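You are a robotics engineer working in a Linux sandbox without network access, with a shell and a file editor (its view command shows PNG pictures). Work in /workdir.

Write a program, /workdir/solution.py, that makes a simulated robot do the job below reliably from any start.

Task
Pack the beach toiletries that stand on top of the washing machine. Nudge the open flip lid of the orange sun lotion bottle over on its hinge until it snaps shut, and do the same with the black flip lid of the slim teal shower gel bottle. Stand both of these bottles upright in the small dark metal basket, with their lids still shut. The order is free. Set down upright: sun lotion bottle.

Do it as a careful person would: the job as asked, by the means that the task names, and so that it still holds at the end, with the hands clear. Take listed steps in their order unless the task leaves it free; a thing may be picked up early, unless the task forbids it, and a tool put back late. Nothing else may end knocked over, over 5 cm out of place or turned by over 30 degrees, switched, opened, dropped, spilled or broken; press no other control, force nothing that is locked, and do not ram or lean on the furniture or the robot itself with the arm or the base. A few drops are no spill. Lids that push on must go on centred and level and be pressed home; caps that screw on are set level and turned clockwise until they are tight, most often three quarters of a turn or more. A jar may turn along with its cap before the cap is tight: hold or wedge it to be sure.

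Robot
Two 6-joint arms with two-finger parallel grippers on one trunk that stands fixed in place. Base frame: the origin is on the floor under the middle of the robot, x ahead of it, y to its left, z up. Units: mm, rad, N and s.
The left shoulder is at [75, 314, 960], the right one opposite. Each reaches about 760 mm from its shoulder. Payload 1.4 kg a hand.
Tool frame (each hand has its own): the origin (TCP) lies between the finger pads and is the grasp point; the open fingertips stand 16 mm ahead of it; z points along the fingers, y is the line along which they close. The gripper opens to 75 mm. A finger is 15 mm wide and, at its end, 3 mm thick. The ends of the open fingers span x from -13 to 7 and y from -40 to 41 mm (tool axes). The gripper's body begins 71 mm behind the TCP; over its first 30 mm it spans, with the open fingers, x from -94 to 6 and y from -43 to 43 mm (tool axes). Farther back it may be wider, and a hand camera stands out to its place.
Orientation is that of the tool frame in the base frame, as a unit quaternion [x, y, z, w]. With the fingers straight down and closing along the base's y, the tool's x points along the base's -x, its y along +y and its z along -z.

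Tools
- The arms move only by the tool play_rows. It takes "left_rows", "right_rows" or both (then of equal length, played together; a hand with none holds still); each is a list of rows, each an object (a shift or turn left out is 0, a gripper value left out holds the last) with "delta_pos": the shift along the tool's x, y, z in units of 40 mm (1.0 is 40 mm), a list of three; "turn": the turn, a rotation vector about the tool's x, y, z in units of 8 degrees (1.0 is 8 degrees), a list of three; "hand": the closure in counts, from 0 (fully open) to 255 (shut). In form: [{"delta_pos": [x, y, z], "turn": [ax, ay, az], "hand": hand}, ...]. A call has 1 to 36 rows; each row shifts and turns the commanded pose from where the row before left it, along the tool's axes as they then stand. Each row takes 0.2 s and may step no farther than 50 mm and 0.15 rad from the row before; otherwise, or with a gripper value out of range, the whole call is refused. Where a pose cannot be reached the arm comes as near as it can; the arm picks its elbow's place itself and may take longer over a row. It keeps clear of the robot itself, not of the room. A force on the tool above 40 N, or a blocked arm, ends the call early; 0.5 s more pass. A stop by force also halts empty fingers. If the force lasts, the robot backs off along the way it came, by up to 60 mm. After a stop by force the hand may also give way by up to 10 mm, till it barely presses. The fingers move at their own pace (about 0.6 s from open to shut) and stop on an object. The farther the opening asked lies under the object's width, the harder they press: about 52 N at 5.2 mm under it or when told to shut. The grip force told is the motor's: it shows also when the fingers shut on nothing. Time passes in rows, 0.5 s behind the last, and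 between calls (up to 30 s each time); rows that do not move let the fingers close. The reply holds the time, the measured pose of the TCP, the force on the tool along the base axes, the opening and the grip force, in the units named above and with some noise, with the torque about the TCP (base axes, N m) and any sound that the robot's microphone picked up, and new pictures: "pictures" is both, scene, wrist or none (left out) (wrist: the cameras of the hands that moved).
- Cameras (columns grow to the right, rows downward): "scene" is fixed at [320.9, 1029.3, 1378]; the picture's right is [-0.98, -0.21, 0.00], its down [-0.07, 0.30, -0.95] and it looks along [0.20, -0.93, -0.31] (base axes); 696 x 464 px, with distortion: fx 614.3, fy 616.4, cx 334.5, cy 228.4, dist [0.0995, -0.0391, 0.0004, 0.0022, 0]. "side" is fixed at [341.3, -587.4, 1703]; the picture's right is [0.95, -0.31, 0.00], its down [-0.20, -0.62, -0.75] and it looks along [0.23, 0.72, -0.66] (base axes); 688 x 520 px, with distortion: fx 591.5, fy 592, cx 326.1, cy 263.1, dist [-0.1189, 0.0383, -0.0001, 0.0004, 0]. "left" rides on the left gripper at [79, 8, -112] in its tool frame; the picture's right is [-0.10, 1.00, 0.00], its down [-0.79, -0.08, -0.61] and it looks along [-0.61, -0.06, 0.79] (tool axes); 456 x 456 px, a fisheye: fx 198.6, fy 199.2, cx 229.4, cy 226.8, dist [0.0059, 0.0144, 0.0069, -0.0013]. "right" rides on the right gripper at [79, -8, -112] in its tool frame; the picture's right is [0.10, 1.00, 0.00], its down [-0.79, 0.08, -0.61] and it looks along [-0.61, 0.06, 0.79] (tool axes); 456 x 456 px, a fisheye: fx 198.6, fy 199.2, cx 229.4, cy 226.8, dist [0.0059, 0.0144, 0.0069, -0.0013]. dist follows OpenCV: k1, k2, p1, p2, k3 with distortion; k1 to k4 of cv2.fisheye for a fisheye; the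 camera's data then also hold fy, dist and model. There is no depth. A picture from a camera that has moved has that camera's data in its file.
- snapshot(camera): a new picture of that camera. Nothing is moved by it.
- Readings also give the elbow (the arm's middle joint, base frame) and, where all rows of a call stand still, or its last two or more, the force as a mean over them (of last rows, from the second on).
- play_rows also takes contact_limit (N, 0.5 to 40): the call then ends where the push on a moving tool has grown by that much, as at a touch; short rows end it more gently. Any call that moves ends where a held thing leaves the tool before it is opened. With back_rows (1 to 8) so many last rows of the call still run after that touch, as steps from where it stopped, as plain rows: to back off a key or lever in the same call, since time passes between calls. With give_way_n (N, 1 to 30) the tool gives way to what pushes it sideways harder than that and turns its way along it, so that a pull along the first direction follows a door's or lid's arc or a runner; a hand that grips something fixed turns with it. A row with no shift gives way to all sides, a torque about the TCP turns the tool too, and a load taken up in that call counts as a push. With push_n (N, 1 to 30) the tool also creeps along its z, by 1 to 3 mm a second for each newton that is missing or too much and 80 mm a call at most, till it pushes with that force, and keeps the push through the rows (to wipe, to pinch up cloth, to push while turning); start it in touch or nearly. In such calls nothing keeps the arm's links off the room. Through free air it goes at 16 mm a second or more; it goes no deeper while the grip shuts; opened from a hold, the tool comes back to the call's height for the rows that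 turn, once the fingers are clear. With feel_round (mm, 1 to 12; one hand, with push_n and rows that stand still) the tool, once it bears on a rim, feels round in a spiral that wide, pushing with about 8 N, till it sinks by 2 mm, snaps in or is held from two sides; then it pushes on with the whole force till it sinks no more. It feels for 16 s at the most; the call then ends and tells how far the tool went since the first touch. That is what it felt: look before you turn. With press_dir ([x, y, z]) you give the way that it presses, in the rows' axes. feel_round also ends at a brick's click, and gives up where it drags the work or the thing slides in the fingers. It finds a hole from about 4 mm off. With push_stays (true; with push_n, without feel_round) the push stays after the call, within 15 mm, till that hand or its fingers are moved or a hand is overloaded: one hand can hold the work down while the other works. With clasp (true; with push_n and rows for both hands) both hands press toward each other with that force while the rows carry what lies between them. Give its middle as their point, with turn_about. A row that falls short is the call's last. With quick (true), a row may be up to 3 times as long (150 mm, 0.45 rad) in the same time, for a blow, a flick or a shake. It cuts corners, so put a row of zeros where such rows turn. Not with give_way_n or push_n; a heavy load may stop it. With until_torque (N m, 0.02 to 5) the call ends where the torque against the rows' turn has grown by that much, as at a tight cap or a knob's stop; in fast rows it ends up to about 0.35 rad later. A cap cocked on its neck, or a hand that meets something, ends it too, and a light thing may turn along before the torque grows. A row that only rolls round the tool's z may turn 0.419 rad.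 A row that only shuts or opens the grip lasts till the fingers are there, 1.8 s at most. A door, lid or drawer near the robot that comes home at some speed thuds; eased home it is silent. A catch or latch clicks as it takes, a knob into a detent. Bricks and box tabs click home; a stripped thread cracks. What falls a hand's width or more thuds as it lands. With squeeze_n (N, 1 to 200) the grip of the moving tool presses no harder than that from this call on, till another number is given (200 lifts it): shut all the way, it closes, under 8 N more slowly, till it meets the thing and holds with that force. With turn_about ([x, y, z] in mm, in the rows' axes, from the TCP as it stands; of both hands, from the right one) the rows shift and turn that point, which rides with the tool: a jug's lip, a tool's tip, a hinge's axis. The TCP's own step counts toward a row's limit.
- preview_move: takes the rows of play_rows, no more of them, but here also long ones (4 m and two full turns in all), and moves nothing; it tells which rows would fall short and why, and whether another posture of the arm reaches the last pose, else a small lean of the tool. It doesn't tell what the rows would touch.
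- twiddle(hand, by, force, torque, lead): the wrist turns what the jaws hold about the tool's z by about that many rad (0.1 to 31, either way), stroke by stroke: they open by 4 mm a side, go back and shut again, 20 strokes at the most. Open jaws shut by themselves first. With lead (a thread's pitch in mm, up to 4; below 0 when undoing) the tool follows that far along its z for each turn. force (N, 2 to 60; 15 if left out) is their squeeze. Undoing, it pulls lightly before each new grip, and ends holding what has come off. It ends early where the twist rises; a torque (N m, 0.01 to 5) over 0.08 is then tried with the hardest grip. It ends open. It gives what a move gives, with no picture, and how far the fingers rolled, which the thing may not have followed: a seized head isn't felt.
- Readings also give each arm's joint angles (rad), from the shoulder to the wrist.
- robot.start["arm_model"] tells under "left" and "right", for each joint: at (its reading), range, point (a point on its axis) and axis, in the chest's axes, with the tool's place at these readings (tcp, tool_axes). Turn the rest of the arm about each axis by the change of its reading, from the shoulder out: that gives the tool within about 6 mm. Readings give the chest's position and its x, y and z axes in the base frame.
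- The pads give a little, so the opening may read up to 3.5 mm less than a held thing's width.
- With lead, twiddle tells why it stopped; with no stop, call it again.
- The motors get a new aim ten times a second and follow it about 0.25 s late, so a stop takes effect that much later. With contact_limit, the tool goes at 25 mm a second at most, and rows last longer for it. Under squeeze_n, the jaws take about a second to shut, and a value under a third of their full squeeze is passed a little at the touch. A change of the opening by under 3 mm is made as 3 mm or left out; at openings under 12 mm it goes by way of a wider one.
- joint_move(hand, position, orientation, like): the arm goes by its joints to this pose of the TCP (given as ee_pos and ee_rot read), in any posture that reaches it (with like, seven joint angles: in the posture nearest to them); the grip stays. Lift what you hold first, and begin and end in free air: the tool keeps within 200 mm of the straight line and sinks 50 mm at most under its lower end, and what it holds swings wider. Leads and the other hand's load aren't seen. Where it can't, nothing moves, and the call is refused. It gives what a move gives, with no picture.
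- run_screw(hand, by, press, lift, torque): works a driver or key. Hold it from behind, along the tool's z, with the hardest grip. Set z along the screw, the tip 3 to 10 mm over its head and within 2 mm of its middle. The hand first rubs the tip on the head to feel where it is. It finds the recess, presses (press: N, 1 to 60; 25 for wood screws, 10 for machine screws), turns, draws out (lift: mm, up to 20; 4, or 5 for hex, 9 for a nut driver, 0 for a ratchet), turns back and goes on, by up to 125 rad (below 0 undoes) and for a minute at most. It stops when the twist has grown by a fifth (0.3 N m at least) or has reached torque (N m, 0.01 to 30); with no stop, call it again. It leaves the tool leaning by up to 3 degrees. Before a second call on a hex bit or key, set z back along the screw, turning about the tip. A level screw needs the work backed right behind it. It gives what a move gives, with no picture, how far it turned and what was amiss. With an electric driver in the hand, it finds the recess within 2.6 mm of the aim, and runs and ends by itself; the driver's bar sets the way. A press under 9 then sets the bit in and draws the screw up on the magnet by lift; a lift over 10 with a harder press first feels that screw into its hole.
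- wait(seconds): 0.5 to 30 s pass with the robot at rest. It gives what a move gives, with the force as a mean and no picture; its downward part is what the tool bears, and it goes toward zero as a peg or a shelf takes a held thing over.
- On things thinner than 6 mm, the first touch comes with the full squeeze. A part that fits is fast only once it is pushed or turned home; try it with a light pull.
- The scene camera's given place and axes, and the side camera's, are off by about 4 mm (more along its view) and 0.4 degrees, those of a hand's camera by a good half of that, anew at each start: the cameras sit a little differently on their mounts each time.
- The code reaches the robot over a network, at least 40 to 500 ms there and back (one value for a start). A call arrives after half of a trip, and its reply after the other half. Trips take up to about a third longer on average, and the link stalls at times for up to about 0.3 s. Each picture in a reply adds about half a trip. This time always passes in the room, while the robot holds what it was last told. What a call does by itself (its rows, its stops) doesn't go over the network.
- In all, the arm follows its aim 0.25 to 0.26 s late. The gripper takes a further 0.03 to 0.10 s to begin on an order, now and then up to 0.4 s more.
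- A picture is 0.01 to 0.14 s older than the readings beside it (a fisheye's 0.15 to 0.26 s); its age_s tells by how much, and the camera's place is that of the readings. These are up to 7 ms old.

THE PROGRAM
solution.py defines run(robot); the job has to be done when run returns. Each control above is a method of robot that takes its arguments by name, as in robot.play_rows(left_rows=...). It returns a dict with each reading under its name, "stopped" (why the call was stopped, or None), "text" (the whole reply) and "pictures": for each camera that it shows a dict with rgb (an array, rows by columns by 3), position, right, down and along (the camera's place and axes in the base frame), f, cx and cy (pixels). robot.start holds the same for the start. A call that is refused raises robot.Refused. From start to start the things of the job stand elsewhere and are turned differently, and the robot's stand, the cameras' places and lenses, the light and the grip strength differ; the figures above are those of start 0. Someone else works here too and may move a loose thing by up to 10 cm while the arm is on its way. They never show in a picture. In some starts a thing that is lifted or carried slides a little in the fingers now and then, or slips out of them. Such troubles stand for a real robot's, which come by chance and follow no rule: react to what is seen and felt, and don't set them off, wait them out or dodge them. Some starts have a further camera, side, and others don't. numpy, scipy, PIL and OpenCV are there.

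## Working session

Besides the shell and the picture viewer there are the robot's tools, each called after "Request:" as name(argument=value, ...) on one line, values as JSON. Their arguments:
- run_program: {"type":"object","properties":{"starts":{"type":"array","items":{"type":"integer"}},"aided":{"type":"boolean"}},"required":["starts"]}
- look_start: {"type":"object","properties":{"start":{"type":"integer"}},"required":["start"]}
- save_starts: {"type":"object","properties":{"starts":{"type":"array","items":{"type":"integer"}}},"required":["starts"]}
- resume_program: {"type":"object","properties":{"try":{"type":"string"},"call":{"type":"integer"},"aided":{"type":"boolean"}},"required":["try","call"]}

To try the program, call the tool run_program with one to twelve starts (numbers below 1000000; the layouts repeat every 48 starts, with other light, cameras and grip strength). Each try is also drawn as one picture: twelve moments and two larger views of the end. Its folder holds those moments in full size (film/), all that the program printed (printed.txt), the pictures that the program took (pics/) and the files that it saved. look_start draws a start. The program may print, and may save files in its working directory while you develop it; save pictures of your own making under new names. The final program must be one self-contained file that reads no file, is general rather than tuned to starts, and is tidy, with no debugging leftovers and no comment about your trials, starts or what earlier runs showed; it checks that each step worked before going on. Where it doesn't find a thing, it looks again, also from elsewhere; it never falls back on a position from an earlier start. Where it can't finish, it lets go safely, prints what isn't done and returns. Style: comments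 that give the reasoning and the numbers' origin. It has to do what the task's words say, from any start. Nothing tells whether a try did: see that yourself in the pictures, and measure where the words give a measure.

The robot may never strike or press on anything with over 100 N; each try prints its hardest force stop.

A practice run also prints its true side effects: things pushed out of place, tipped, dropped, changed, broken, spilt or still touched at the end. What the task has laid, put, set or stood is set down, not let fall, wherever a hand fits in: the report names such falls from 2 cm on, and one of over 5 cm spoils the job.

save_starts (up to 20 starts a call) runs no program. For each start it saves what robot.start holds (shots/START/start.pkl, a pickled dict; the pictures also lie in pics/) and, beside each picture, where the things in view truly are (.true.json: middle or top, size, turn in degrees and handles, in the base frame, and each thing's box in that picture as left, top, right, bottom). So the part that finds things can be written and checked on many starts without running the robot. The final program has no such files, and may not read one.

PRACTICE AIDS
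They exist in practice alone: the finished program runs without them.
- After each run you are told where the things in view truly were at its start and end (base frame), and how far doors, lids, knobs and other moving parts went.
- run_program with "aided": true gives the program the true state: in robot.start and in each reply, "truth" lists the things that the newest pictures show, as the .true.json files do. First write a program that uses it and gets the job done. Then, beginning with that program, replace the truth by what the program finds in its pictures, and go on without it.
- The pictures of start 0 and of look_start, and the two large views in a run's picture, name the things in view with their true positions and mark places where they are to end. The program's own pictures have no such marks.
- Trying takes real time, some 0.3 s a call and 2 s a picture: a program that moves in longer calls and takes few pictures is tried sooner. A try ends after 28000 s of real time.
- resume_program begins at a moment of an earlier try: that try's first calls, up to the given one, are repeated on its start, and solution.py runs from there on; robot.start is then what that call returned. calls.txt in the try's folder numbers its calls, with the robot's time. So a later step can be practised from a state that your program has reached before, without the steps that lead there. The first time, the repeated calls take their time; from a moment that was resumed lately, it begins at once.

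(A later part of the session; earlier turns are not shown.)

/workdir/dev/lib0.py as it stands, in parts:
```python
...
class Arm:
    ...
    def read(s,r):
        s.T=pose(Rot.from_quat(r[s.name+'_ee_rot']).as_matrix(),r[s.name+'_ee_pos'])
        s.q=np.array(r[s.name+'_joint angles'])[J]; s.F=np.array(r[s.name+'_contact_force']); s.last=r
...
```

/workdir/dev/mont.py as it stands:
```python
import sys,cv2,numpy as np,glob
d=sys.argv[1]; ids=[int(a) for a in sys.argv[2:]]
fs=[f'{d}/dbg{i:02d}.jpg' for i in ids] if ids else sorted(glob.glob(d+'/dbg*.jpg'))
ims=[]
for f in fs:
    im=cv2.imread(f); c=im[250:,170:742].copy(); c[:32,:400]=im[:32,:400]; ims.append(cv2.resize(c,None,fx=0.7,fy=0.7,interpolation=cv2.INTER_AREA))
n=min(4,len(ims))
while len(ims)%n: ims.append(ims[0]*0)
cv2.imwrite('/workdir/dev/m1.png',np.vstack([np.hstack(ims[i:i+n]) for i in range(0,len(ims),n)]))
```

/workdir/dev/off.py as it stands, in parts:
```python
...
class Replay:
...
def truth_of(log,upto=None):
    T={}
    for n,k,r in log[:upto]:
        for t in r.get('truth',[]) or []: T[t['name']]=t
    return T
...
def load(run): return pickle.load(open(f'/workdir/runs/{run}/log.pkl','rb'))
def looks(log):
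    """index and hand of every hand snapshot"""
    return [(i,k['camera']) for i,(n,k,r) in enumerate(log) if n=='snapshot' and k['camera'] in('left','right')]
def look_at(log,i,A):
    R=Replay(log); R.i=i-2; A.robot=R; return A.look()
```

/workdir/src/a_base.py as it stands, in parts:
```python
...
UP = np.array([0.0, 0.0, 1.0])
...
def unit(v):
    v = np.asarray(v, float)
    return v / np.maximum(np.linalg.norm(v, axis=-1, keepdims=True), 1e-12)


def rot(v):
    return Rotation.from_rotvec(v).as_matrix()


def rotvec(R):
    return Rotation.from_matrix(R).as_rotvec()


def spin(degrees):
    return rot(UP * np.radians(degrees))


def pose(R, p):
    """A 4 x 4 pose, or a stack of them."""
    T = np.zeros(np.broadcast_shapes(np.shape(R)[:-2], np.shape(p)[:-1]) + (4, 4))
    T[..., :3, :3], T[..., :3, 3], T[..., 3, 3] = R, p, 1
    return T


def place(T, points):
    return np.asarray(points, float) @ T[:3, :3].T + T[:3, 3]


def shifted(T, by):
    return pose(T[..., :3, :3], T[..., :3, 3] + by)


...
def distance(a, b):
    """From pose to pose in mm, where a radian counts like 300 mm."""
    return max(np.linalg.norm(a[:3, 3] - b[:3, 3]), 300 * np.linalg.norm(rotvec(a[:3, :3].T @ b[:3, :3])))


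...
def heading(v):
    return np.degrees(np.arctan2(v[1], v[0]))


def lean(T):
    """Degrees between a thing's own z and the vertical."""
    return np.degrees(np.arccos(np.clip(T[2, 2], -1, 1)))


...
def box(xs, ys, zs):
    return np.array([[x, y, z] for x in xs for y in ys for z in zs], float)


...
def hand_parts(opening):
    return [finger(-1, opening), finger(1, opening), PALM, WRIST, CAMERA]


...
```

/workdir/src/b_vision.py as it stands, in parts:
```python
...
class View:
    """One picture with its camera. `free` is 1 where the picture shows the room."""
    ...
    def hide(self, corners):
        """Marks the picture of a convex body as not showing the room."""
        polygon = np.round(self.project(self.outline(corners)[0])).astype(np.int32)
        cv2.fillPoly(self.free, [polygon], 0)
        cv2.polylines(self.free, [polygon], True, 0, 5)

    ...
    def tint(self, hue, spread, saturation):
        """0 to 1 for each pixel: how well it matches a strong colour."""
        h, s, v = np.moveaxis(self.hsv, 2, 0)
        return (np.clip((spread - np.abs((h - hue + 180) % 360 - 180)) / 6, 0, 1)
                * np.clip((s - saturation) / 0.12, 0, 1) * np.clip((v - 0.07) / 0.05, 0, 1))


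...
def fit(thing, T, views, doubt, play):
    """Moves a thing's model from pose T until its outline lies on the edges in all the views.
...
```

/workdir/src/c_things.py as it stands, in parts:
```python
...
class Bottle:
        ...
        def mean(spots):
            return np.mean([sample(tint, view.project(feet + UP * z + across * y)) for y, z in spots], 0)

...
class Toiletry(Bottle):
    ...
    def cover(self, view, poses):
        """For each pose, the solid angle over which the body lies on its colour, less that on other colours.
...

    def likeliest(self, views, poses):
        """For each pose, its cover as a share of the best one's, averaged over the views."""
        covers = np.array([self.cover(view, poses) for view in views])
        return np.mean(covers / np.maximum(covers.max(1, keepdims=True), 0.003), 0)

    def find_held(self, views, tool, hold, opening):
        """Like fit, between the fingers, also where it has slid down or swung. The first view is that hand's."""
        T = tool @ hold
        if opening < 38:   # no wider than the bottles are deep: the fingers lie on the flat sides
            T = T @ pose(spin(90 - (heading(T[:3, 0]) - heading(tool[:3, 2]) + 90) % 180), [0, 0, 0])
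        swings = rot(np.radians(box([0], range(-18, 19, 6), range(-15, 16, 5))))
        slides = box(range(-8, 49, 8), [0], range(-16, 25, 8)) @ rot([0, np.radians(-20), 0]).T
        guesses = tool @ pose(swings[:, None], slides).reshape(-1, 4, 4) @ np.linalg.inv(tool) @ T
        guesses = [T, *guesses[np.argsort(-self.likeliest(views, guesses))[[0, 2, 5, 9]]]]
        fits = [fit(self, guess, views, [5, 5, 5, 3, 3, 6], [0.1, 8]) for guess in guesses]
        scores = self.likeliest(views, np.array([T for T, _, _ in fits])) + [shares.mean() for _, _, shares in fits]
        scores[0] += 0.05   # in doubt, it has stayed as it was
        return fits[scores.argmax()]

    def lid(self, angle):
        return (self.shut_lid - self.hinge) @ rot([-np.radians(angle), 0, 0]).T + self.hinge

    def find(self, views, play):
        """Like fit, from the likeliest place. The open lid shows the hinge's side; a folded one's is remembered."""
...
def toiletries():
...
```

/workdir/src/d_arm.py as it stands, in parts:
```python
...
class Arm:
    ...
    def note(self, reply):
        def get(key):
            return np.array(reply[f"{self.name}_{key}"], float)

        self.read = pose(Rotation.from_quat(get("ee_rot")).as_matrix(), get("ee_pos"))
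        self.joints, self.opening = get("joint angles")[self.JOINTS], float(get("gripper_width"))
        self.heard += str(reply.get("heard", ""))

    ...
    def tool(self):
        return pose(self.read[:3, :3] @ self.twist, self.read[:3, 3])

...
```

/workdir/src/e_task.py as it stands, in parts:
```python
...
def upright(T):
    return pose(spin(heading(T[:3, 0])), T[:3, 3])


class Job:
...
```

```bash
cd /workdir/dev; cat > holds.py <<'E'
from off import *
import glob,os
def extract(run):
    log=load(run); J=Job(Replay(log)); seqs=[]; cur=None
    for l in [l.split() for l in open(f'/workdir/runs/{run}/detail.txt')]:
        if l[1] not in('hold','observe'): continue
        i=int(l[0]); k=int(l[2]=='sho'); A=J.arms[k]; B=J.arms[1-k]; b=J.bottles[k]
        if l[1]=='observe': last=i; cur=None; continue
        if log[i][1]['camera']==A.name: continue
        if cur is None:
            v=look_at(log,last,A); t=truth_of(log,last+1)[b.name]
            P=np.array([float(x.strip('[],')) for x in [m for m in open(f'/workdir/runs/{run}/detail.txt') if m.startswith(f'{last} observe')][0].split()[3:6]])
            T=upright(fit(b,pose(spin(t['yaw']),P),[v],[3,3,3,.3,.3,3],.1)[0])
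            j=max(j for j in range(last,i) if log[j][0]=='play_rows' and log[j][1].get('squeeze_n')==30)
            A.note([r for n,_,r in log[:j] if A.name+'_ee_pos' in r][-1])
            cur=dict(run=run,k=k,hold=np.linalg.inv(A.tool)@T,off=place(T,[0,0,b.height/2])-t['centre'],steps=[]); seqs.append(cur)
        near=look_at(log,i-2,A); far=look_at(log,i,B)
        for part in hand_parts(A.opening): far.hide(place(A.tool,part))
        slim=lambda v:(dict(rgb=v.rgb,position=v.pos,right=v.R[:,0],down=v.R[:,1],along=v.R[:,2],f=v.f[0],fy=v.f[1],cx=v.c[0],cy=v.c[1],dist=v.dist[:4],model='fisheye'),v.free>0.5)
        cur['steps'].append(dict(i=i,near=slim(near),far=slim(far),tool=A.tool.copy(),opening=A.opening,truth=truth_of(log,i+1)[b.name]))
    return seqs
def view(s):
    v=View(s[0]); v.free=np.float32(s[1]); return v
def sequences(pattern='*'):
    return [s for f in sorted(glob.glob(f'/workdir/dev/holds/{pattern}.pkl')) for s in pickle.load(open(f,'rb'))]
if __name__=='__main__':
    os.makedirs('holds',exist_ok=True)
    for d in sorted(glob.glob(f'/workdir/runs/{sys.argv[1]}_*')):
        run=d.split('/')[-1]; S=extract(run); pickle.dump(S,open(f'holds/{run}.pkl','wb')); print(run,[len(s['steps']) for s in S],flush=True)
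E
(python3 holds.py '02[23]' &  python3 holds.py 024; wait)
cat > t24.py <<'E'
from holds import *
B=toiletries()
for s in sequences():
    b=B[s['k']]; out=''; ref=None
    for st in s['steps']:
        v=view(st['near']); m=v.tint(*b.colour)*v.free; t=st['truth']
        rel=(np.array(t['centre'])-st['tool'][:3,3])@st['tool'][:3,:3]
        if ref is not None:
            out+=' %d/%.0f/%.1f'%(100*np.minimum(m,ref).sum()/np.maximum(m,ref).sum(),np.linalg.norm(rel-r0),abs(st['opening']-o0))
        ref,r0,o0=m,rel,st['opening']
    print(s['run'],b.name[:2],out.replace('/0.0',''))
E
python3 t24.py
```

```text
022_start0 []
022_start3 []
022_start4 []
024_start13 [9, 8, 9]
023_start0 [20, 8, 22]
024_start18 [8, 9, 12]
023_start3 [18, 18]
024_start25 [10, 7, 9, 11]
024_start6 [9, 9]
024_start8 [14, 3, 8, 6, 4, 9, 11, 7]
024_start9 [8, 10, 9]
023_start0 su  98/1 98/3 98/2 98/1 98/1 98/1 99/1 98/1 98/3 98/0 97/0 97/1 97/2 97/2 91/6/0.4 97/1 95/1 91/0 80/1
023_start0 sh  96/1 96/2 43/34/2.5 94/3 96/1 94/3 95/2
023_start0 sh  95/2 94/2 44/18/0.9 95/1 96/1 94/1 95/1 96/1 95/1 96/1 97/1 97/1 97/1 93/2 93/2 94/1 94/2 94/1 93/2 93/2 90/3
023_start3 su  94/1 95/1 97/1 97/1/0.3 97/1 97/0 98/1 95/0 93/4 88/5/0.6 94/2 92/1 90/2 92/1 89/4/0.2 91/1 80/2
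023_start3 sh  97/1 98/1 97/2 97/0 98/1 98/1 98/1 98/1 98/2 98/1 98/1 97/0 97/1 98/0 97/1 97/1 86/3/0.3
024_start13 su  93/2 92/4 92/5 93/3/0.2 92/2 86/1/1.8 92/2 93/2
024_start13 sh  97/2 95/3 96/3 94/2 95/1 96/1 71/3
024_start13 su  94/2 94/2 93/2 93/1 94/1 94/1 93/4 82/1
024_start18 sh  96/2 96/1/0.3 97/1 97/1 97/0 98/1 94/1
024_start18 su  96/2 96/1 96/5 94/4/0.4 96/2 86/1 86/1 72/4/0.7
024_start18 sh  57/12/1.1 97/1 96/2 89/6 89/4 97/1 96/1 96/2 97/2 96/1 87/2
024_start25 su  96/2 95/1 89/7/1.1 95/2 94/3 94/1 91/2/0.3 97/1 97/2
024_start25 sh  83/3/0.2 95/2 93/1 81/4/0.1 94/2 94/3
024_start25 sh  97/1 95/1 91/4 95/3 94/1 94/2 97/1 78/2
024_start25 su  97/1 97/1 97/1 94/1/0.1 84/7/0.8 92/1 91/1 91/2/0.1 97/1 86/1
024_start6 sh  94/1/0.2 95/2/0.2 92/4 92/0 93/2 94/2 94/1/0.2 81/2
024_start6 su  93/2 91/1/0.3 91/3 93/2 93/2 95/2 94/2 83/2
024_start8 su  97/3 97/4 97/2 97/2 98/0 96/7 97/1 96/5 93/1 91/5 92/1 83/1 84/3
024_start8 sh  94/2 92/2/0.2
024_start8 sh  95/1 97/1 97/1 98/1 97/1 92/3/0.3 95/2
024_start8 sh  96/2 94/2 98/1 97/3 94/2
024_start8 sh  98/0 98/0 96/2
024_start8 sh  96/3 96/2 96/2 96/2 96/0 99/1 96/1 92/1
024_start8 sh  95/1 96/1 98/2 94/3 93/4 86/2 96/1 98/0 93/4 93/1
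024_start8 sh  95/2 97/1 97/1 96/1 95/1 84/2/0.3
024_start9 sh  93/1 95/1 97/1 96/1 97/1/0.2 96/1 89/2/0.2
024_start9 su  93/2/0.2 94/1 93/2 87/2/0.2 92/2 87/1/0.2 82/0/0.2 73/3/0.2 86/2
024_start9 sh  96/1 97/2 97/1 98/1 96/1 95/2 96/1 84/3
```

```bash
cd /workdir; cp -r src src_024; python3 - <<'E'
p='/workdir/src/c_things.py'; s=open(p).read()
a=s.index('    def likeliest(self'); b=s.index('    def lid(self')
s=s[:a]+'''    def likeliest(self, views, poses):
        """For each pose, its cover as a share of the best one's; the first view counts double."""
        covers = np.array([self.cover(view, poses) for view in views])
        return np.average(covers / np.maximum(covers.max(1, keepdims=True), 0.003), 0, [2, 1])

    def parallax(self, view, T):
        """The shift from where a view shows the bottle to pose T; two hands differ by up to 35 mm."""
        ray = unit(T[:3, 3] - view.pos)
        aside = unit(np.cross(ray, UP))
        poses = shifted(T, box(range(-40, 41, 4), range(-40, 41, 4), [0]) @ [aside, np.cross(ray, aside), ray])
        return (T - fit(self, poses[self.cover(view, poses).argmax()], [view], [4, 4, 4, 0.1, 0.1, 0.1], 0.1)[0])[:3, 3]

    def find_slid(self, views, tool, T):
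        """Like fit, where it has slid down or swung between the fingers from pose T. The first view is that hand's."""
        swings = rot(np.radians(box([0], range(-18, 19, 6), range(-15, 16, 5))))
        slides = box(range(-8, 49, 8), [0], range(-16, 25, 8)) @ rot([0, np.radians(-20), 0]).T
        guesses = tool @ pose(swings[:, None], slides).reshape(-1, 4, 4) @ np.linalg.inv(tool) @ T
        guesses = [T, *guesses[np.argsort(-self.likeliest(views, guesses))[[0, 2, 5, 9]]]]
        fits = [fit(self, guess, views, [5, 5, 5, 3, 3, 6], [0.1, 4]) for guess in guesses]
        scores = self.likeliest(views, np.array([T for T, _, _ in fits])) + [shares.mean() for _, _, shares in fits]
        return fits[scores.argmax()]

'''+s[b:]
open(p,'w').write(s)
E
cd dev; cat > t25.py <<'E'
from holds import *
B=toiletries()
def track(s,D,anchor,play=4,verbose=False):
    b=B[s['k']]; hold=s['hold']; par=None; ref=None; sag=0; E=[]; out=''
    for st in s['steps']:
        near,far=view(st['near']),view(st['far']); tool=st['tool']; t=st['truth']; m=near.tint(*b.colour)*near.free
        T=tool@hold
        if par is None:
            if st['opening']<38: T=T@pose(spin(90-(heading(T[:3,0])-heading(tool[:3,2])+90)%180),[0,0,0])
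            T=fit(b,T,[near],[4,4,1,1.5,1.5,4],.1)[0]; par=first=b.parallax(far,T); base=np.linalg.inv(tool)@T
        far.pos=far.pos+par
        same=ref is None or np.minimum(m,ref).sum()>0.68*np.maximum(m,ref).sum(); ref=m
        if same: T,own,sh=fit(b,tool@base if anchor else T,[near,far],D,[.1,play])
        else: T,own,sh=b.find_slid([near,far],tool,T); base=np.linalg.inv(tool)@T
        if sh[1]>0.3: par=par+0.7*(T-own[1])[:3,3]; sag=np.clip((par-first)[2],-15,15)
        hold=np.linalg.inv(tool)@T
        e=place(T,[0,0,b.height/2])-t['centre']-s['off']
        E.append([e[0],e[1],e[2],e[2]-sag,lean(T)-t['tilt']])
        out+=' %sg%.0f z%.0f/%.0f l%.0f/%d'%('' if same else '!',np.linalg.inv(hold)[2,3],e[2],e[2]-sag,lean(T),t['tilt'])+'|'
    if verbose: print(s['run'][4:],b.name[:2],np.round(first),out)
    return E
if __name__=='__main__':
  S=sequences()
  for D,anchor,play in eval(sys.argv[1]):
    E=np.abs(np.vstack([track(s,D,anchor,play,len(sys.argv)>2) for s in S]))
    print(D,anchor,play,'rms',np.sqrt((E**2).mean(0)).round(1),'p98',np.percentile(E,98,0).round(1),'max',E.max(0).round(1),flush=True)
E
(python3 t25.py "[([3,3,1.5,3,3,3],True,4),([5,5,5,3,3,6],True,4),([2,2,1,2,2,1.5],True,4)]" & python3 t25.py "[([3,3,1.5,3,3,3],False,4),([2,2,.5,2,2,1],False,4),([3,3,1.5,3,3,3],True,8)]"; wait)
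```

```text
[3, 3, 1.5, 3, 3, 3] False 4 rms [1.7 2.4 2.9 3.2 0.8] p98 [4.6 7.3 9.1 8.7 1.8] max [ 6.1  7.9 12.4 11.6  2.9]
[3, 3, 1.5, 3, 3, 3] True 4 rms [1.8 2.4 3.2 3.3 1. ] p98 [4.5 7.1 9.1 8.  2.6] max [ 5.6  8.7 11.7 11.6  6.9]
[2, 2, 0.5, 2, 2, 1] False 4 rms [1.8 2.4 3.4 3.5 1.1] p98 [ 4.6  7.1  9.3 10.5  3.5] max [ 6.2  8.3 12.  11.6  4.2]
[5, 5, 5, 3, 3, 6] True 4 rms [2.4 2.5 2.8 3.2 0.8] p98 [7.8 7.1 9.1 8.9 2.1] max [10.   8.9 10.5 11.8  3.5]
[3, 3, 1.5, 3, 3, 3] True 8 rms [1.7 2.4 3.1 5.5 1. ] p98 [ 4.5  7.   8.9 13.1  2.4] max [ 6.5  8.6 11.6 14.6  7. ]
[2, 2, 1, 2, 2, 1.5] True 4 rms [1.9 2.6 3.4 3.3 1. ] p98 [5.1 7.4 9.2 8.1 2.9] max [ 6.3 10.9 11.8 11.9  6.9]
```

```bash
cd /workdir/dev; python3 t25.py "[([3,3,1.5,3,3,3],False,4)]" v | sed 's/| /|/g; s/\.\([] ]\)/\1/g' | cut -c1-330
```

```text
start0 su [-6  5  8]  g122 z0/-0 l2/2|g122 z1/1 l1/1|g122 z1/-1 l2/3|g122 z1/-1 l3/3|g122 z2/-1 l2/3|g121 z2/-2 l0/0|g122 z1/-4 l0/0|g121 z1/-3 l0/0|g121 z1/-3 l0/1|g122 z1/-3 l1/1|g121 z2/-4 l2/2|g122 z1/-6 l2/2|g122 z1/-7 l2/2|g122 z2/-6 l2/2|g121 z1/-7 l3/3|g125 z3/-6 l3/0|g126 z2/-6 l1/0|g126 z1/-6 l2/0|g126 z1/-7 l1/1|g126 
start0 sh [  7  11 -10]  g124 z1/2 l1/1|g125 z1/2 l1/1|g125 z1/2 l1/1|!g157 z1/2 l3/3|g157 z1/2 l4/3|g157 z1/2 l5/3|g157 z1/2 l1/1|g158 z1/1 l0/2|
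start0 sh [ 8 12 -8]  g117 z1/1 l1/1|g118 z1/2 l1/1|g118 z2/3 l1/2|!g135 z2/4 l2/2|g135 z2/4 l1/1|g135 z2/4 l0/1|g135 z1/4 l1/2|g135 z1/4 l0/2|g135 z1/4 l1/2|g135 z1/3 l0/1|g135 z2/3 l0/1|g135 z2/4 l1/1|g135 z3/4 l1/1|g135 z2/4 l0/1|g135 z2/4 l1/2|g135 z3/4 l0/1|g135 z3/4 l0/1|g135 z3/3 l0/1|g135 z3/3 l1/0|g135 z4/3 l1/1|g135 z5
start3 su [-6 -1 -7]  g123 z-0/-0 l4/4|g123 z-0/-0 l1/1|g123 z0/0 l0/1|g122 z1/1 l0/0|g122 z1/1 l1/0|g123 z-0/-0 l1/0|g123 z-0/-0 l1/1|g123 z-0/-1 l1/1|g123 z-0/-1 l0/1|g122 z3/2 l1/2|g125 z6/5 l1/2|g125 z7/5 l2/0|g125 z8/5 l3/2|g125 z8/4 l2/1|g125 z8/3 l1/1|g125 z9/3 l0/3|g125 z10/4 l1/2|g125 z8/-0 l1/2|
start3 sh [-1  3 -2]  g120 z0/-1 l0/0|g119 z2/-1 l2/2|g119 z2/-2 l1/1|g120 z1/-2 l2/1|g119 z2/-2 l1/1|g120 z1/-3 l1/1|g120 z2/-3 l0/0|g120 z2/-3 l1/1|g119 z2/-4 l1/1|g120 z2/-3 l1/1|g120 z2/-4 l1/0|g120 z3/-3 l0/0|g120 z3/-3 l1/1|g120 z3/-4 l1/1|g119 z3/-5 l0/1|g120 z3/-4 l0/0|g120 z4/-4 l0/1|g120 z4/-5 l1/1|
start13 su [ 2 -5 -4]  g122 z1/1 l2/1|g123 z1/1 l1/1|g123 z1/-1 l1/1|g123 z1/-0 l1/1|g122 z-0/-1 l0/0|g122 z-1/-2 l0/0|g122 z-0/-1 l1/1|g122 z-0/0 l1/1|g122 z-2/-1 l2/2|
start13 sh [-6 -7 11]  g121 z2/1 l1/0|g121 z4/2 l1/2|g121 z4/-0 l1/1|g122 z3/-0 l2/3|g122 z4/-1 l1/1|g121 z4/-1 l1/0|g122 z5/-1 l0/1|g121 z4/-2 l1/2|
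start13 su [ 5 -9 -9]  g120 z-0/-0 l3/3|g121 z-0/-2 l1/1|g120 z1/-1 l1/1|g120 z0/0 l3/3|g121 z1/0 l0/0|g120 z2/-0 l0/1|g120 z2/-1 l1/1|g120 z2/-3 l0/0|g120 z2/-3 l2/1|
start18 sh [-2 -2  4]  g121 z2/1 l1/1|g121 z2/1 l1/2|g122 z3/1 l0/1|g121 z3/0 l1/1|g121 z2/-0 l0/1|g121 z2/-1 l1/1|g121 z2/-1 l0/1|g120 z1/-2 l1/1|
start18 su [-5 -1 -7]  g123 z0/0 l4/3|g123 z-1/-1 l2/1|g122 z-1/-1 l1/0|g122 z3/3 l0/0|g124 z5/4 l1/2|g124 z5/3 l2/3|g124 z6/3 l1/2|g124 z5/1 l4/1|g125 z8/3 l1/3|
start18 sh [-2  0  3]  g121 z0/-1 l1/0|!g132 z1/-0 l1/0|g132 z1/-1 l1/0|g132 z3/-1 l0/0|g132 z0/-3 l2/2|g132 z-2/-3 l0/1|g132 z-1/-3 l1/1|g131 z-1/-4 l1/2|g132 z1/-3 l1/1|g131 z3/-2 l1/1|g131 z3/-2 l0/1|g132 z2/-3 l1/2|
start25 su [ -9   1 -12]  g122 z-0/-0 l1/0|g122 z2/-0 l1/2|g122 z1/-2 l2/1|g125 z4/2 l1/1|g126 z4/1 l3/2|g126 z3/-2 l2/1|g127 z2/-4 l0/1|g128 z2/-5 l2/1|g129 z1/-5 l0/0|g129 z0/-5 l1/1|
start25 sh [  7  10 -10]  g121 z1/1 l0/1|g122 z2/2 l3/3|g122 z1/1 l1/1|g123 z1/-0 l4/4|g122 z3/2 l2/3|g123 z2/0 l2/2|g123 z1/-1 l2/2|
start25 sh [11 -1 18]  g122 z1/1 l0/0|g122 z1/2 l1/1|g122 z1/1 l1/0|g122 z2/8 l1/0|g122 z2/10 l1/1|g123 z2/11 l1/0|g122 z2/11 l0/1|g122 z3/12 l1/1|g122 z1/11 l1/1|
start25 su [-10  -2 -12]  g122 z0/0 l2/2|g123 z0/-2 l1/1|g122 z0/-3 l0/1|g123 z-1/-4 l1/1|g122 z0/-4 l3/3|g126 z3/-3 l1/2|g127 z3/-3 l2/0|g127 z2/-5 l0/1|g128 z2/-7 l2/0|g128 z2/-9 l0/1|g128 z1/-9 l1/2|
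start6 sh [  2   9 -11]  g124 z1/1 l3/1|g124 z1/1 l2/4|g125 z1/1 l0/2|g124 z1/-0 l1/1|g124 z1/-1 l0/1|g124 z1/-1 l1/0|g124 z3/1 l0/1|g124 z3/-1 l0/0|g124 z2/-4 l1/1|
start6 su [-11  11  11]  g123 z3/3 l2/2|g124 z5/4 l3/3|g123 z5/3 l5/5|g123 z7/3 l1/1|g122 z9/4 l4/4|g123 z10/3 l3/2|g123 z11/4 l5/4|g123 z12/4 l4/3|g123 z10/2 l1/1|
start8 su [  1 -14 -25]  g122 z0/1 l2/2|g122 z2/1 l3/3|g122 z0/-0 l11/11|g122 z-0/0 l16/16|g122 z0/1 l12/12|g121 z0/-0 l10/11|g122 z3/0 l4/4|g122 z2/-1 l1/1|g122 z-0/-3 l9/9|g121 z-0/-3 l7/8|g121 z3/-3 l2/1|g121 z2/-4 l3/2|g121 z2/-4 l1/1|g122 z-0/-5 l3/3|
start8 sh [ -2 -16  27]  g124 z1/-0 l1/1|g125 z0/-1 l1/2|g124 z1/-1 l0/1|
start8 sh [  1 -13  28]  g120 z2/1 l1/0|g120 z1/1 l3/2|g120 z2/1 l3/2|g120 z2/-1 l1/0|g121 z2/-1 l1/0|g121 z2/-2 l1/1|g121 z1/-1 l1/1|g121 z-1/-3 l6/4|
start8 sh [ -2 -15  27]  g123 z1/0 l1/1|g123 z2/1 l1/2|g123 z2/-1 l2/1|g123 z2/-2 l2/1|g123 z1/-3 l1/0|g123 z1/-2 l0/0|
start8 sh [-12  -2 -12]  g121 z1/1 l0/1|g121 z1/1 l1/1|g121 z1/1 l1/1|g121 z1/-2 l1/1|
start8 sh [-12  -1 -15]  g121 z1/1 l1/1|g122 z1/-1 l2/3|g121 z3/0 l0/0|g122 z2/-2 l0/1|g122 z2/-2 l2/2|g122 z2/-3 l1/2|g122 z2/-4 l1/2|g122 z2/-2 l1/0|g122 z1/-4 l0/1|
start8 sh [  0 -16  25]  g122 z-0/-0 l1/0|g121 z1/0 l2/3|g122 z1/-1 l1/1|g122 z1/-2 l1/1|g121 z-0/-3 l0/2|g122 z-1/-4 l2/1|g121 z-0/-2 l3/1|g121 z1/-1 l1/1|g121 z1/-1 l1/1|g121 z2/-2 l5/4|g121 z0/-2 l1/1|
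start8 sh [ -2 -17  25]  g122 z1/0 l1/0|g122 z1/0 l1/0|g123 z1/-2 l1/0|g123 z1/-2 l0/1|g123 z1/-3 l4/2|g123 z1/-2 l2/1|g123 z1/-3 l0/1|
start9 sh [ 7  2 11]  g122 z1/0 l0/0|g122 z1/-1 l2/2|g122 z2/-1 l0/1|g122 z2/-2 l0/1|g121 z2/-1 l1/1|g122 z1/-2 l0/0|g122 z1/-1 l0/1|g122 z-0/-2 l1/1|
start9 su [ -8  -1 -11]  g124 z1/1 l3/3|g124 z2/0 l1/1|g124 z1/-2 l0/0|g124 z-1/-3 l1/1|g125 z-3/-3 l1/0|g125 z-5/-4 l1/3|g125 z-6/-4 l1/2|g125 z-6/-5 l0/2|g125 z-6/-4 l3/4|g125 z-6/-3 l1/0|
start9 sh [9 3 9]  g123 z0/-1 l0/0|g123 z1/-2 l2/2|g123 z2/-2 l1/1|g123 z1/-3 l0/1|g123 z2/-4 l0/1|g123 z3/-5 l0/1|g123 z4/-4 l0/1|g123 z4/-5 l0/1|g123 z5/-5 l1/1|
[3, 3, 1.5, 3, 3, 3] False 4 rms [1.7 2.4 2.9 3.2 0.8] p98 [4.6 7.3 9.1 8.7 1.8] max [ 6.1  7.9 12.4 11.6  2.9]
```

```bash
cd /workdir/dev; cat > t26.py <<'E'
from off import *
import glob
for run in sys.argv[1:]:
    log=load(run); J=Job(Replay(log)); last={}; out=''; N=0
    for i,h in looks(log):
        A=J.arms[h=='right']; v=look_at(log,i,A); N+=1
        if h in last:
            j,tw,rd=last[h]; a=np.degrees(np.linalg.norm(rotvec(tw.T@A.twist))); d=distance(rd,A.read)
            if a>1.2+d/60: out+=' %s%d:%.1f(d%.0f,|tw|%.1f)'%(h[0],i,a,d,np.degrees(np.linalg.norm(rotvec(A.twist))))
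        last[h]=i,A.twist.copy(),A.read.copy()
    print(run,N,out,flush=True)
E
(python3 t26.py 024_start8 024_start6 023_start3 024_start9 & python3 t26.py 024_start13 024_start18 024_start25 023_start0; wait)
```

```text
024_start13 89 
024_start8 198  l15:6.4(d255,|tw|5.2)
024_start18 107 
024_start6 70  r115:2.0(d10,|tw|1.5) l235:5.7(d268,|tw|4.0)
024_start25 119 
023_start3 100  l217:2.6(d29,|tw|2.0)
024_start9 95 
023_start0 164  r347:1.2(d0,|tw|0.9) r427:1.7(d9,|tw|3.7) r433:2.1(d18,|tw|1.7)
```

```bash
cd /workdir/dev; cat > t27.py <<'E'
from holds import *
B=toiletries()
def slid(b,view,tool,T):
    swings = rot(np.radians(box([0], range(-18, 19, 6), range(-15, 16, 5))))
    slides = box(range(-8, 49, 8), [0], range(-16, 25, 8)) @ rot([0, np.radians(-20), 0]).T
    guesses = tool @ pose(swings[:, None], slides).reshape(-1, 4, 4) @ np.linalg.inv(tool) @ T
    guesses = [T, *guesses[np.argsort(-b.cover(view, guesses))[[0, 2, 5, 9]]]]
    fits = [fit(b, guess, [view], [5, 5, 5, 3, 3, 6], 0.1) for guess in guesses]
    c=b.cover(view, np.array([T for T, _, _ in fits]))
    return fits[(c/c.max() + [shares.mean() for _, _, shares in fits]).argmax()]
def track(s,D,verbose=False):
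    b=B[s['k']]; hold=s['hold']; ref=None; E=[]; out=''
    for st in s['steps']:
        near=view(st['near']); tool=st['tool']; t=st['truth']; m=near.tint(*b.colour)*near.free
        T=tool@hold
        if ref is None and st['opening']<38: T=T@pose(spin(90-(heading(T[:3,0])-heading(tool[:3,2])+90)%180),[0,0,0])
        same=ref is None or np.minimum(m,ref).sum()>0.68*np.maximum(m,ref).sum(); ref=m
        T,own,sh=fit(b,T,[near],D,.1) if same else slid(b,near,tool,T)
        hold=np.linalg.inv(tool)@T
        e=place(T,[0,0,b.height/2])-t['centre']-s['off']
        E.append([e[0],e[1],e[2],lean(T)-t['tilt']])
        out+=' %sg%.0f z%.0f l%.0f/%d'%('' if same else '!',np.linalg.inv(hold)[2,3],e[2],lean(T),t['tilt'])+'|'
    if verbose and ('!' in out or np.abs(E)[:,3].max()>3): print(s['run'][4:],b.name[:2],out)
    return E
if __name__=='__main__':
  S=sequences()
  for D in eval(sys.argv[1]):
    E=np.abs(np.vstack([track(s,D,len(sys.argv)>2) for s in S]))
    print(D,'rms',np.sqrt((E**2).mean(0)).round(1),'p98',np.percentile(E,98,0).round(1),'max',E.max(0).round(1),flush=True)
E
(python3 t27.py "[[3,3,1.5,3,3,3]]" v | sed 's/| /|/g' | cut -c1-260 & python3 t27.py "[[2,2,.5,2,2,1],[1,1,.5,1,1,1],[4,4,3,4,4,4]]"; wait)
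```

```text
[2, 2, 0.5, 2, 2, 1] rms [1.6 2.4 3.5 1.3] p98 [4.  6.7 9.5 3.8] max [ 5.5  9.  12.3  5.4]
start0 sh  g124 z1 l1/1|g125 z1 l1/1|g125 z1 l1/1|!g157 z2 l2/3|g157 z1 l4/3|g157 z1 l5/3|g157 z2 l0/1|g157 z1 l0/2|
start0 sh  g117 z1 l1/1|g117 z1 l1/1|g118 z2 l1/2|!g135 z2 l2/2|g135 z2 l1/1|g135 z2 l0/1|g135 z1 l1/2|g135 z1 l0/2|g135 z1 l1/2|g135 z1 l0/1|g135 z2 l0/1|g135 z2 l1/1|g135 z2 l1/1|g135 z2 l0/1|g135 z2 l1/2|g135 z2 l0/1|g135 z3 l1/1|g135 z3 l0/1|g135 z2 l1/0|g
start18 sh  g121 z1 l1/0|!g132 z1 l0/0|g132 z1 l1/0|g132 z3 l1/0|g132 z0 l2/2|g132 z-2 l1/1|g132 z-2 l2/1|g132 z-1 l2/2|g133 z0 l2/1|g132 z2 l1/1|g131 z4 l0/1|g132 z2 l1/2|
[3, 3, 1.5, 3, 3, 3] rms [1.6 2.4 3.  0.9] p98 [3.8 7.  9.  2.2] max [ 5.3  8.5 12.2  2.9]
[1, 1, 0.5, 1, 1, 1] rms [1.6 2.4 3.6 1.2] p98 [ 4.   6.3 10.   3.3] max [ 5.5  9.1 13.7  6.9]
[4, 4, 3, 4, 4, 4] rms [1.6 2.5 2.9 1. ] p98 [4.2 7.2 9.2 2.6] max [ 6.8  8.9 12.3  3.1]
```

```bash
cd /workdir/dev; awk '$1>=170 && $1<=240' ../runs/024_start18/detail.txt | grep -v "lower\|watch" | cut -c1-200 | sed 's/lidm.*//'; tail -22 ../runs/024_start18/detail.txt | cut -c1-150| sed 's/lidm.*//' | grep -v "press [0-9]"
```

```text
183 hold sho [591.0, -94.0, 859.0] sh [0.42, 0.64] err [-1.0, 1.0, 9.0] yaw -2 lean 0.8 true tilt 1 foot 850.0 lid 8.1 w30.1 sag 1 g120 dbg14 
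188 travel 36.59 1
195 basket bas [630.0, 155.0, 848.0] sh [0.71, 0.87, 0.55, 0.73] err [4.0, -2.0] yaw 0
195 survey sun [587.0, 306.0, 847.0] sh [0.78, 0.29, 0.69, 0.61] err [6.0, -4.0, -3.0] yaw -2 lean 0.1 true tilt 0 foot 850.0 lid -0.0 
195 survey sho [605.0, -95.0, 848.0] sh [0.75, 0.51, 0.72, 0.0] err [13.0, -1.0, -2.0] yaw 3 lean 0.1 true tilt 0 foot 850.0 lid 8.1 
195 press plan 1.0 101.38 -60.0 -28.0
196 travel 89.11 1
199 observe sho [592.0, -94.0, 852.0] sh [0.55] err [-0.0, -0.0, 2.0] yaw 0 lean 0.2 true tilt 0 foot 850.0 lid 8.1 dbg15 
203 observe sho [589.0, -96.0, 852.0] sh [0.22] err [-3.0, -2.0, 2.0] yaw -1 lean 0.0 true tilt 0 foot 850.0 lid 8.1 dbg16 
203 setback plan the shower gel bottle is not where it was
203 travel 50.84 1
210 basket bas [634.0, 155.0, 849.0] sh [0.75, 0.92, 0.55, 0.73] err [8.0, -2.0] yaw 0
210 survey sun [587.0, 307.0, 848.0] sh [0.68, 0.41, 0.67, 0.57] err [6.0, -3.0, -3.0] yaw -2 lean 0.1 true tilt 0 foot 850.0 lid -0.0 
210 survey sho [606.0, -94.0, 849.0] sh [0.61, 0.53, 0.69, 0.0] err [14.0, 0.0, -2.0] yaw 4 lean 0.1 true tilt 0 foot 850.0 lid 8.1 
210 press plan 1.0 100.84 -60.0 -28.0
211 travel 89.12 1
214 observe sho [593.0, -94.0, 853.0] sh [0.54] err [1.0, -1.0, 3.0] yaw 1 lean 0.1 true tilt 0 foot 850.0 lid 8.1 dbg17 
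218 observe sho [589.0, -97.0, 852.0] sh [0.2] err [-3.0, -3.0, 1.0] yaw 0 lean 0.0 true tilt 0 foot 850.0 lid 8.1 dbg18 
218 setback plan the shower gel bottle is not where it was
218 travel 49.23 1
225 basket bas [630.0, 156.0, 849.0] sh [0.77, 0.9, 0.53, 0.74] err [4.0, -1.0] yaw 0
225 survey sun [587.0, 307.0, 848.0] sh [0.75, 0.41, 0.71, 0.67] err [6.0, -4.0, -2.0] yaw -2 lean 0.1 true tilt 0 foot 850.0 lid -0.0 
225 survey sho [605.0, -95.0, 848.0] sh [0.68, 0.42, 0.7, 0.0] err [13.0, -1.0, -2.0] yaw 3 lean 0.1 true tilt 0 foot 850.0 lid 8.1 
225 press plan 1.0 101.11 -60.0 -28.0
226 travel 89.1 1
229 observe sho [592.0, -94.0, 854.0] sh [0.55] err [-0.0, -1.0, 4.0] yaw -1 lean 0.1 true tilt 0 foot 850.0 lid 8.1 dbg19 
236 observe sho [595.0, -97.0, 851.0] sh [0.24] err [3.0, -3.0, 1.0] yaw -1 lean 0.1 true tilt 0 foot 850.0 lid 8.1 dbg20 
236 setback plan the shower gel bottle is not where it was
236 travel 50.48 1
497 hold sho [570.0, 148.0, 863.0] sh [0.4, 0.62] err [3.0, 9.0, 9.0] yaw 2 lean 0.9 true tilt 2 foot 854.0 lid 8.1 w28.8 sag 1 g132 dbg47 
502 travel 36.68 1
509 basket bas [634.0, 153.0, 848.0] sh [0.54, 0.76, 0.55, 0.53] err [8.0, -4.0] yaw 0
509 survey sun [671.0, 188.0, 849.0] sh [0.58, 0.35, 0.6, 0.64] err [9.0, -5.0, -5.0] yaw 1 lean 0.1 true tilt 0 foot 854.0 lid -0.0 
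509 survey sho [574.0, 133.0, 849.0] sh [0.61, 0.46, 0.59, 0.38] err [6.0, -6.0, -5.0] yaw -1 lean 0.1 true tilt 0 foot 854.0 lid 8.1 
509 press plan 0.99 208.52 15.0 -28.0
510 travel 87.16 1
513 observe sho [571.0, 143.0, 861.0] sh [0.48] err [3.0, 4.0, 7.0] yaw -1 lean 0.1 true tilt 0 foot 854.0 lid 8.1 dbg48 
516 observe sho [568.0, 143.0, 863.0] sh [0.39] err [-0.0, 4.0, 9.0] yaw 0 lean 0.0 true tilt 0 foot 854.0 lid 8.1 dbg49 
534 **  {'heard': 'click'} 
537 travel 97.89 1
544 basket bas [634.0, 153.0, 847.0] sh [0.53, 0.68, 0.53, 0.53] err [8.0, -4.0] yaw 0
544 survey sun [672.0, 188.0, 849.0] sh [0.6, 0.41, 0.59, 0.7] err [9.0, -5.0, -5.0] yaw 1 lean 0.1 true tilt 0 foot 854.0 lid -0.0 
544 survey sho [573.0, 133.0, 850.0] sh [0.59, 0.46, 0.52, 0.46] err [6.0, -6.0, -5.0] yaw -0 lean 0.1 true tilt 0 foot 854.0 lid -0.0 
```

```bash
cd /workdir/dev; python3 mont.py ../runs/024_start18 3 15 16 20; grep -h " observe " ../runs/02[1-4]_*/detail.txt | sed 's/.*observe \(...\).* sh \[\([0-9.]*\)\].*/\1 \2/' | sort -k2 -n | head -24 | tr '\n' ';'
```

```text
sho 0.2;sho 0.22;sho 0.24;sho 0.27;sho 0.3;sho 0.3;sho 0.3;sho 0.31;sho 0.32;sho 0.33;sho 0.35;sho 0.37;sho 0.37;sho 0.38;sho 0.38;sho 0.38;sho 0.39;sho 0.39;sho 0.39;sho 0.4;sho 0.4;sho 0.4;sho 0.4;sho 0.41;
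```

View /workdir/dev/m1.png

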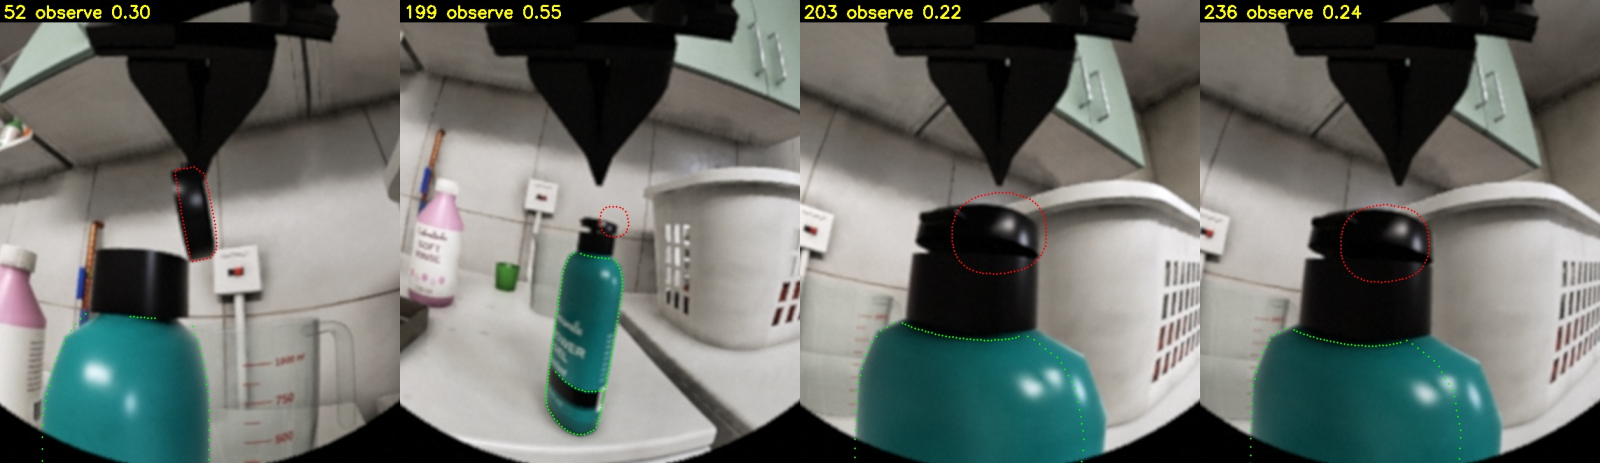

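```bash
cd /workdir/dev; cat > obs.py <<'E'
from holds import *
import re
def slim(v): return (dict(rgb=v.rgb,position=v.pos,right=v.R[:,0],down=v.R[:,1],along=v.R[:,2],f=v.f[0],fy=v.f[1],cx=v.c[0],cy=v.c[1],dist=v.dist[:4],model='fisheye'),v.free>0.5)
def extract(run):
    log=load(run); J=Job(Replay(log)); out=[]; prior={}
    for l in open(f'/workdir/runs/{run}/detail.txt'):
        w=l.split()
        if w[1] not in('survey','observe') or ' yaw ' not in l: continue
        i=int(w[0]); k=int(w[2]=='sho'); b=J.bottles[k]; t=truth_of(log,i+1)[b.name]
        T=pose(spin(t['yaw']+float(l.split(' yaw ')[1].split()[0])),[float(x.strip('[],')) for x in w[3:6]])
        if w[1]=='observe':
            v=look_at(log,i,J.arms[k]); out.append(dict(run=run,i=i,k=k,view=slim(v),prior=prior[k][0],kind=prior[k][1],got=T,truth=t,opening=J.arms[k].opening))
        prior[k]=T,w[1]
    return out
def all_obs(): return [o for f in sorted(glob.glob('/workdir/dev/obs/*.pkl')) for o in pickle.load(open(f,'rb'))]
if __name__=='__main__':
    os.makedirs('obs',exist_ok=True)
    for d in sorted(glob.glob(f'/workdir/runs/{sys.argv[1]}_*')):
        run=d.split('/')[-1]; S=extract(run); pickle.dump(S,open(f'obs/{run}.pkl','wb'))
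E
(python3 obs.py '02[123]' & python3 obs.py 024; wait)
cat > t28.py <<'E'
from obs import *
B=toiletries(); O=all_obs(); print(len(O)); rows=[]
for o in O:
    b=B[o['k']]; v=view(o['view']); d=12 if o['kind']=='survey' else 8 if o['opening']<10 else 6; P=o['prior']
    a=fit(b,P,[v],[d,d,d,.3,.3,3],.1)
    G=shifted(P,box(*[np.linspace(-1.5*d,1.5*d,9)]*3)); c=b.cover(v,G)
    c2=fit(b,G[c.argmax()],[v],[5,5,5,.3,.3,3],.1)
    dd=np.linalg.norm((a[0]-c2[0])[:3,3])
    e=lambda T:(place(T,[0,0,b.height/2])-o['truth']['centre']).round().astype(int).tolist()
    if dd>2 or a[2][0]<0.33: print(o['run'],o['i'],b.name[:2],o['kind'],o['opening'],'prior',e(P),'old',e(a[0]),a[2].round(2),'new',e(c2[0]),c2[2].round(2),'cover %.2f'%(b.cover(v,c2[0][None])[0]/b.cover(v,a[0][None])[0]))
E
python3 t28.py
```

```text
237
021_start0 54 sh observe 0.0 prior [7, -2, -9] old [6, -4, -7] [0.43] new [9, -5, -7] [0.32] cover 0.96
021_start0 90 su survey 75.0 prior [1, 2, 0] old [-5, 0, 9] [0.59] new [-3, 0, 12] [0.59] cover 0.97
021_start2 90 su survey 74.6 prior [6, 4, -2] old [4, 1, -11] [0.8] new [13, 2, -10] [0.58] cover 1.02
021_start2 154 sh survey 74.9 prior [8, 0, -2] old [1, -3, -2] [0.56] new [5, -6, -6] [0.49] cover 1.03
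021_start2 164 sh observe 74.9 prior [2, -3, -2] old [0, -1, -2] [0.46] new [4, -3, -5] [0.54] cover 1.07
021_start3 53 sh observe 0.0 prior [5, -1, 2] old [1, -2, 1] [0.35] new [-2, -1, 2] [0.38] cover 0.87
021_start3 85 su survey 74.8 prior [2, 1, -2] old [-4, 1, 1] [0.6] new [0, 7, -4] [0.68] cover 1.06
021_start4 14 su survey 0.0 prior [-1, 2, -1] old [1, 0, -1] [0.55] new [4, -3, -2] [0.51] cover 1.00
021_start4 92 su survey 74.9 prior [-2, 2, -1] old [5, 1, 1] [0.66] new [11, 0, -3] [0.54] cover 1.04
021_start5 14 su survey 0.0 prior [1, 2, -1] old [-2, 0, 1] [0.74] new [4, -4, 0] [0.7] cover 1.00
021_start5 87 su survey 74.8 prior [1, 2, -1] old [-2, 1, 2] [0.72] new [6, -12, 2] [0.62] cover 0.94
021_start5 91 su observe 74.8 prior [-2, 1, 2] old [-3, 0, 2] [0.62] new [-1, -3, 0] [0.63] cover 0.97
021_start7 57 sh observe 0.0 prior [17, -4, -11] old [15, -4, -9] [0.23] new [16, -6, -8] [0.29] cover 1.03
021_start7 90 sh survey 75.0 prior [1, -5, -1] old [15, 1, -11] [0.44] new [22, 1, -15] [0.51] cover 1.11
021_start7 151 su survey 74.5 prior [1, 0, 0] old [8, -2, -4] [0.64] new [12, -1, -4] [0.53] cover 1.00
021_start7 155 su observe 74.5 prior [8, -2, -4] old [7, -1, -5] [0.61] new [9, 0, -1] [0.46] cover 0.91
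022_start0 57 sh observe 0.0 prior [7, -3, -8] old [6, -4, -7] [0.26] new [13, -12, -8] [0.16] cover 1.09
022_start0 164 su observe 55.2 prior [-113, 166, 4] old [-113, 166, 4] [0.] new [-122, 175, -5] [0.] cover 0.16
022_start0 269 sh observe 58.6 prior [6, -244, -12] old [6, -244, -12] [0.] new [-3, -253, -21] [0.] cover nan
022_start3 14 su survey 0.0 prior [2, 2, -1] old [0, 1, 0] [0.7] new [6, 4, -1] [0.59] cover 1.00
022_start3 205 su observe 54.9 prior [-84, 154, -4] old [-85, 154, -2] [0.01] new [-77, 164, -13] [0.05] cover 0.35
022_start4 18 su observe 0.0 prior [2, 0, -1] old [-2, 0, 1] [0.7] new [-8, 10, 3] [0.52] cover 0.88
022_start4 96 su survey 75.0 prior [-1, 2, -1] old [6, 1, -1] [0.62] new [17, -1, 0] [0.49] cover 0.98
022_start4 177 su observe 54.3 prior [-41, 116, -3] old [-41, 112, -3] [0.03] new [-31, 125, -18] [0.08] cover 0.69
022_start4 322 sh observe 57.6 prior [39, -171, -6] old [39, -171, -6] [0.] new [48, -180, -15] [0.] cover 0.31
023_start0 55 sh observe 0.0 prior [6, -2, -8] old [6, -4, -7] [0.4] new [-2, 1, -7] [0.29] cover 1.00
023_start0 239 su observe 74.5 prior [-107, 163, 4] old [-107, 163, 4] [0.] new [-116, 172, -5] [0.] cover 0.35
023_start0 258 su survey 0.0 prior [1, 0, -1] old [-9, 3, 8] [0.58] new [-5, 0, 7] [0.59] cover 1.02
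023_start0 571 sh observe 75.0 prior [35, -244, -11] old [35, -244, -11] [0.] new [26, -253, -20] [0.] cover nan
023_start0 637 su survey 0.0 prior [1, 0, -2] old [-7, 3, 7] [0.56] new [-3, -1, 7] [0.56] cover 1.00
023_start0 687 su survey 0.0 prior [1, 0, -1] old [-8, 5, 8] [0.57] new [-6, 3, 7] [0.55] cover 1.02
023_start3 245 su observe 75.0 prior [-81, 152, -5] old [-81, 152, -2] [0.11] new [-90, 161, -14] [0.03] cover 0.12
023_start3 395 sh observe 74.8 prior [-32, -180, -2] old [-32, -181, -2] [0.01] new [-39, -189, -11] [0.] cover 0.33
024_start13 18 su observe 0.0 prior [14, -2, -13] old [17, -2, -12] [0.85] new [8, 2, -10] [0.55] cover 0.95
024_start13 47 su survey 75.0 prior [7, -2, -2] old [13, -1, -8] [0.63] new [17, -6, -11] [0.72] cover 1.02
024_start13 208 sh observe 0.0 prior [1, 0, 2] old [-7, 1, 1] [0.29] new [-12, 13, 4] [0.22] cover 0.95
024_start13 357 su survey 75.0 prior [6, -1, -2] old [18, -1, -13] [0.55] new [19, -2, -14] [0.57] cover 0.99
024_start18 18 su observe 0.0 prior [-3, -1, 3] old [-5, 0, 2] [0.79] new [-4, 2, 2] [0.8] cover 0.98
024_start18 203 sh observe 0.0 prior [0, 0, 2] old [6, -4, 0] [0.28] new [-10, 0, 3] [0.18] cover 1.31
024_start18 214 sh survey 0.0 prior [14, 0, -1] old [1, -1, 2] [0.57] new [-1, 0, 5] [0.6] cover 1.00
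024_start18 218 sh observe 0.0 prior [1, 0, 3] old [-2, -3, 1] [0.15] new [-9, -2, 3] [0.14] cover 1.38
024_start18 236 sh observe 0.0 prior [0, 0, 4] old [-3, -2, 2] [0.16] new [-9, -1, 3] [0.22] cover 1.05
024_start25 14 su survey 0.0 prior [-3, -1, -2] old [0, 3, -6] [0.63] new [6, 1, -7] [0.63] cover 0.96
024_start25 205 sh observe 0.0 prior [10, -3, 1] old [6, -6, 4] [0.31] new [6, -5, 4] [0.31] cover 0.98
024_start25 471 su survey 75.0 prior [-3, 1, -1] old [0, 0, -6] [0.73] new [6, -1, -7] [0.67] cover 0.98
024_start6 51 sh survey 0.0 prior [7, -4, -1] old [8, -2, -4] [0.67] new [13, -3, -5] [0.59] cover 0.99
024_start6 55 sh observe 0.0 prior [8, -3, -3] old [4, -4, -3] [0.3] new [4, -4, -3] [0.31] cover 1.01
024_start6 98 sh survey 75.0 prior [7, -4, -1] old [6, -5, -1] [0.55] new [12, -7, -5] [0.56] cover 0.99
024_start6 235 su survey 74.8 prior [6, 4, 0] old [-7, 3, 6] [0.56] new [-6, 1, 4] [0.56] cover 0.99
024_start8 53 sh observe 0.0 prior [1, 0, 8] old [-3, -1, 9] [0.31] new [-4, -6, 9] [0.38] cover 1.13
024_start9 81 sh survey 75.0 prior [0, 1, -2] old [5, 3, -1] [0.61] new [7, 4, -2] [0.63] cover 1.01/workdir/dev/t28.py:10: RuntimeWarning: invalid value encountered in scalar divide
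  if dd>2 or a[2][0]<0.33: print(o['run'],o['i'],b.name[:2],o['kind'],o['opening'],'prior',e(P),'old',e(a[0]),a[2].round(2),'new',e(c2[0]),c2[2].round(2),'cover %.2f'%(b.cover(v,c2[0][None])[0]/b.cover(v,a[0][None])[0]))
```

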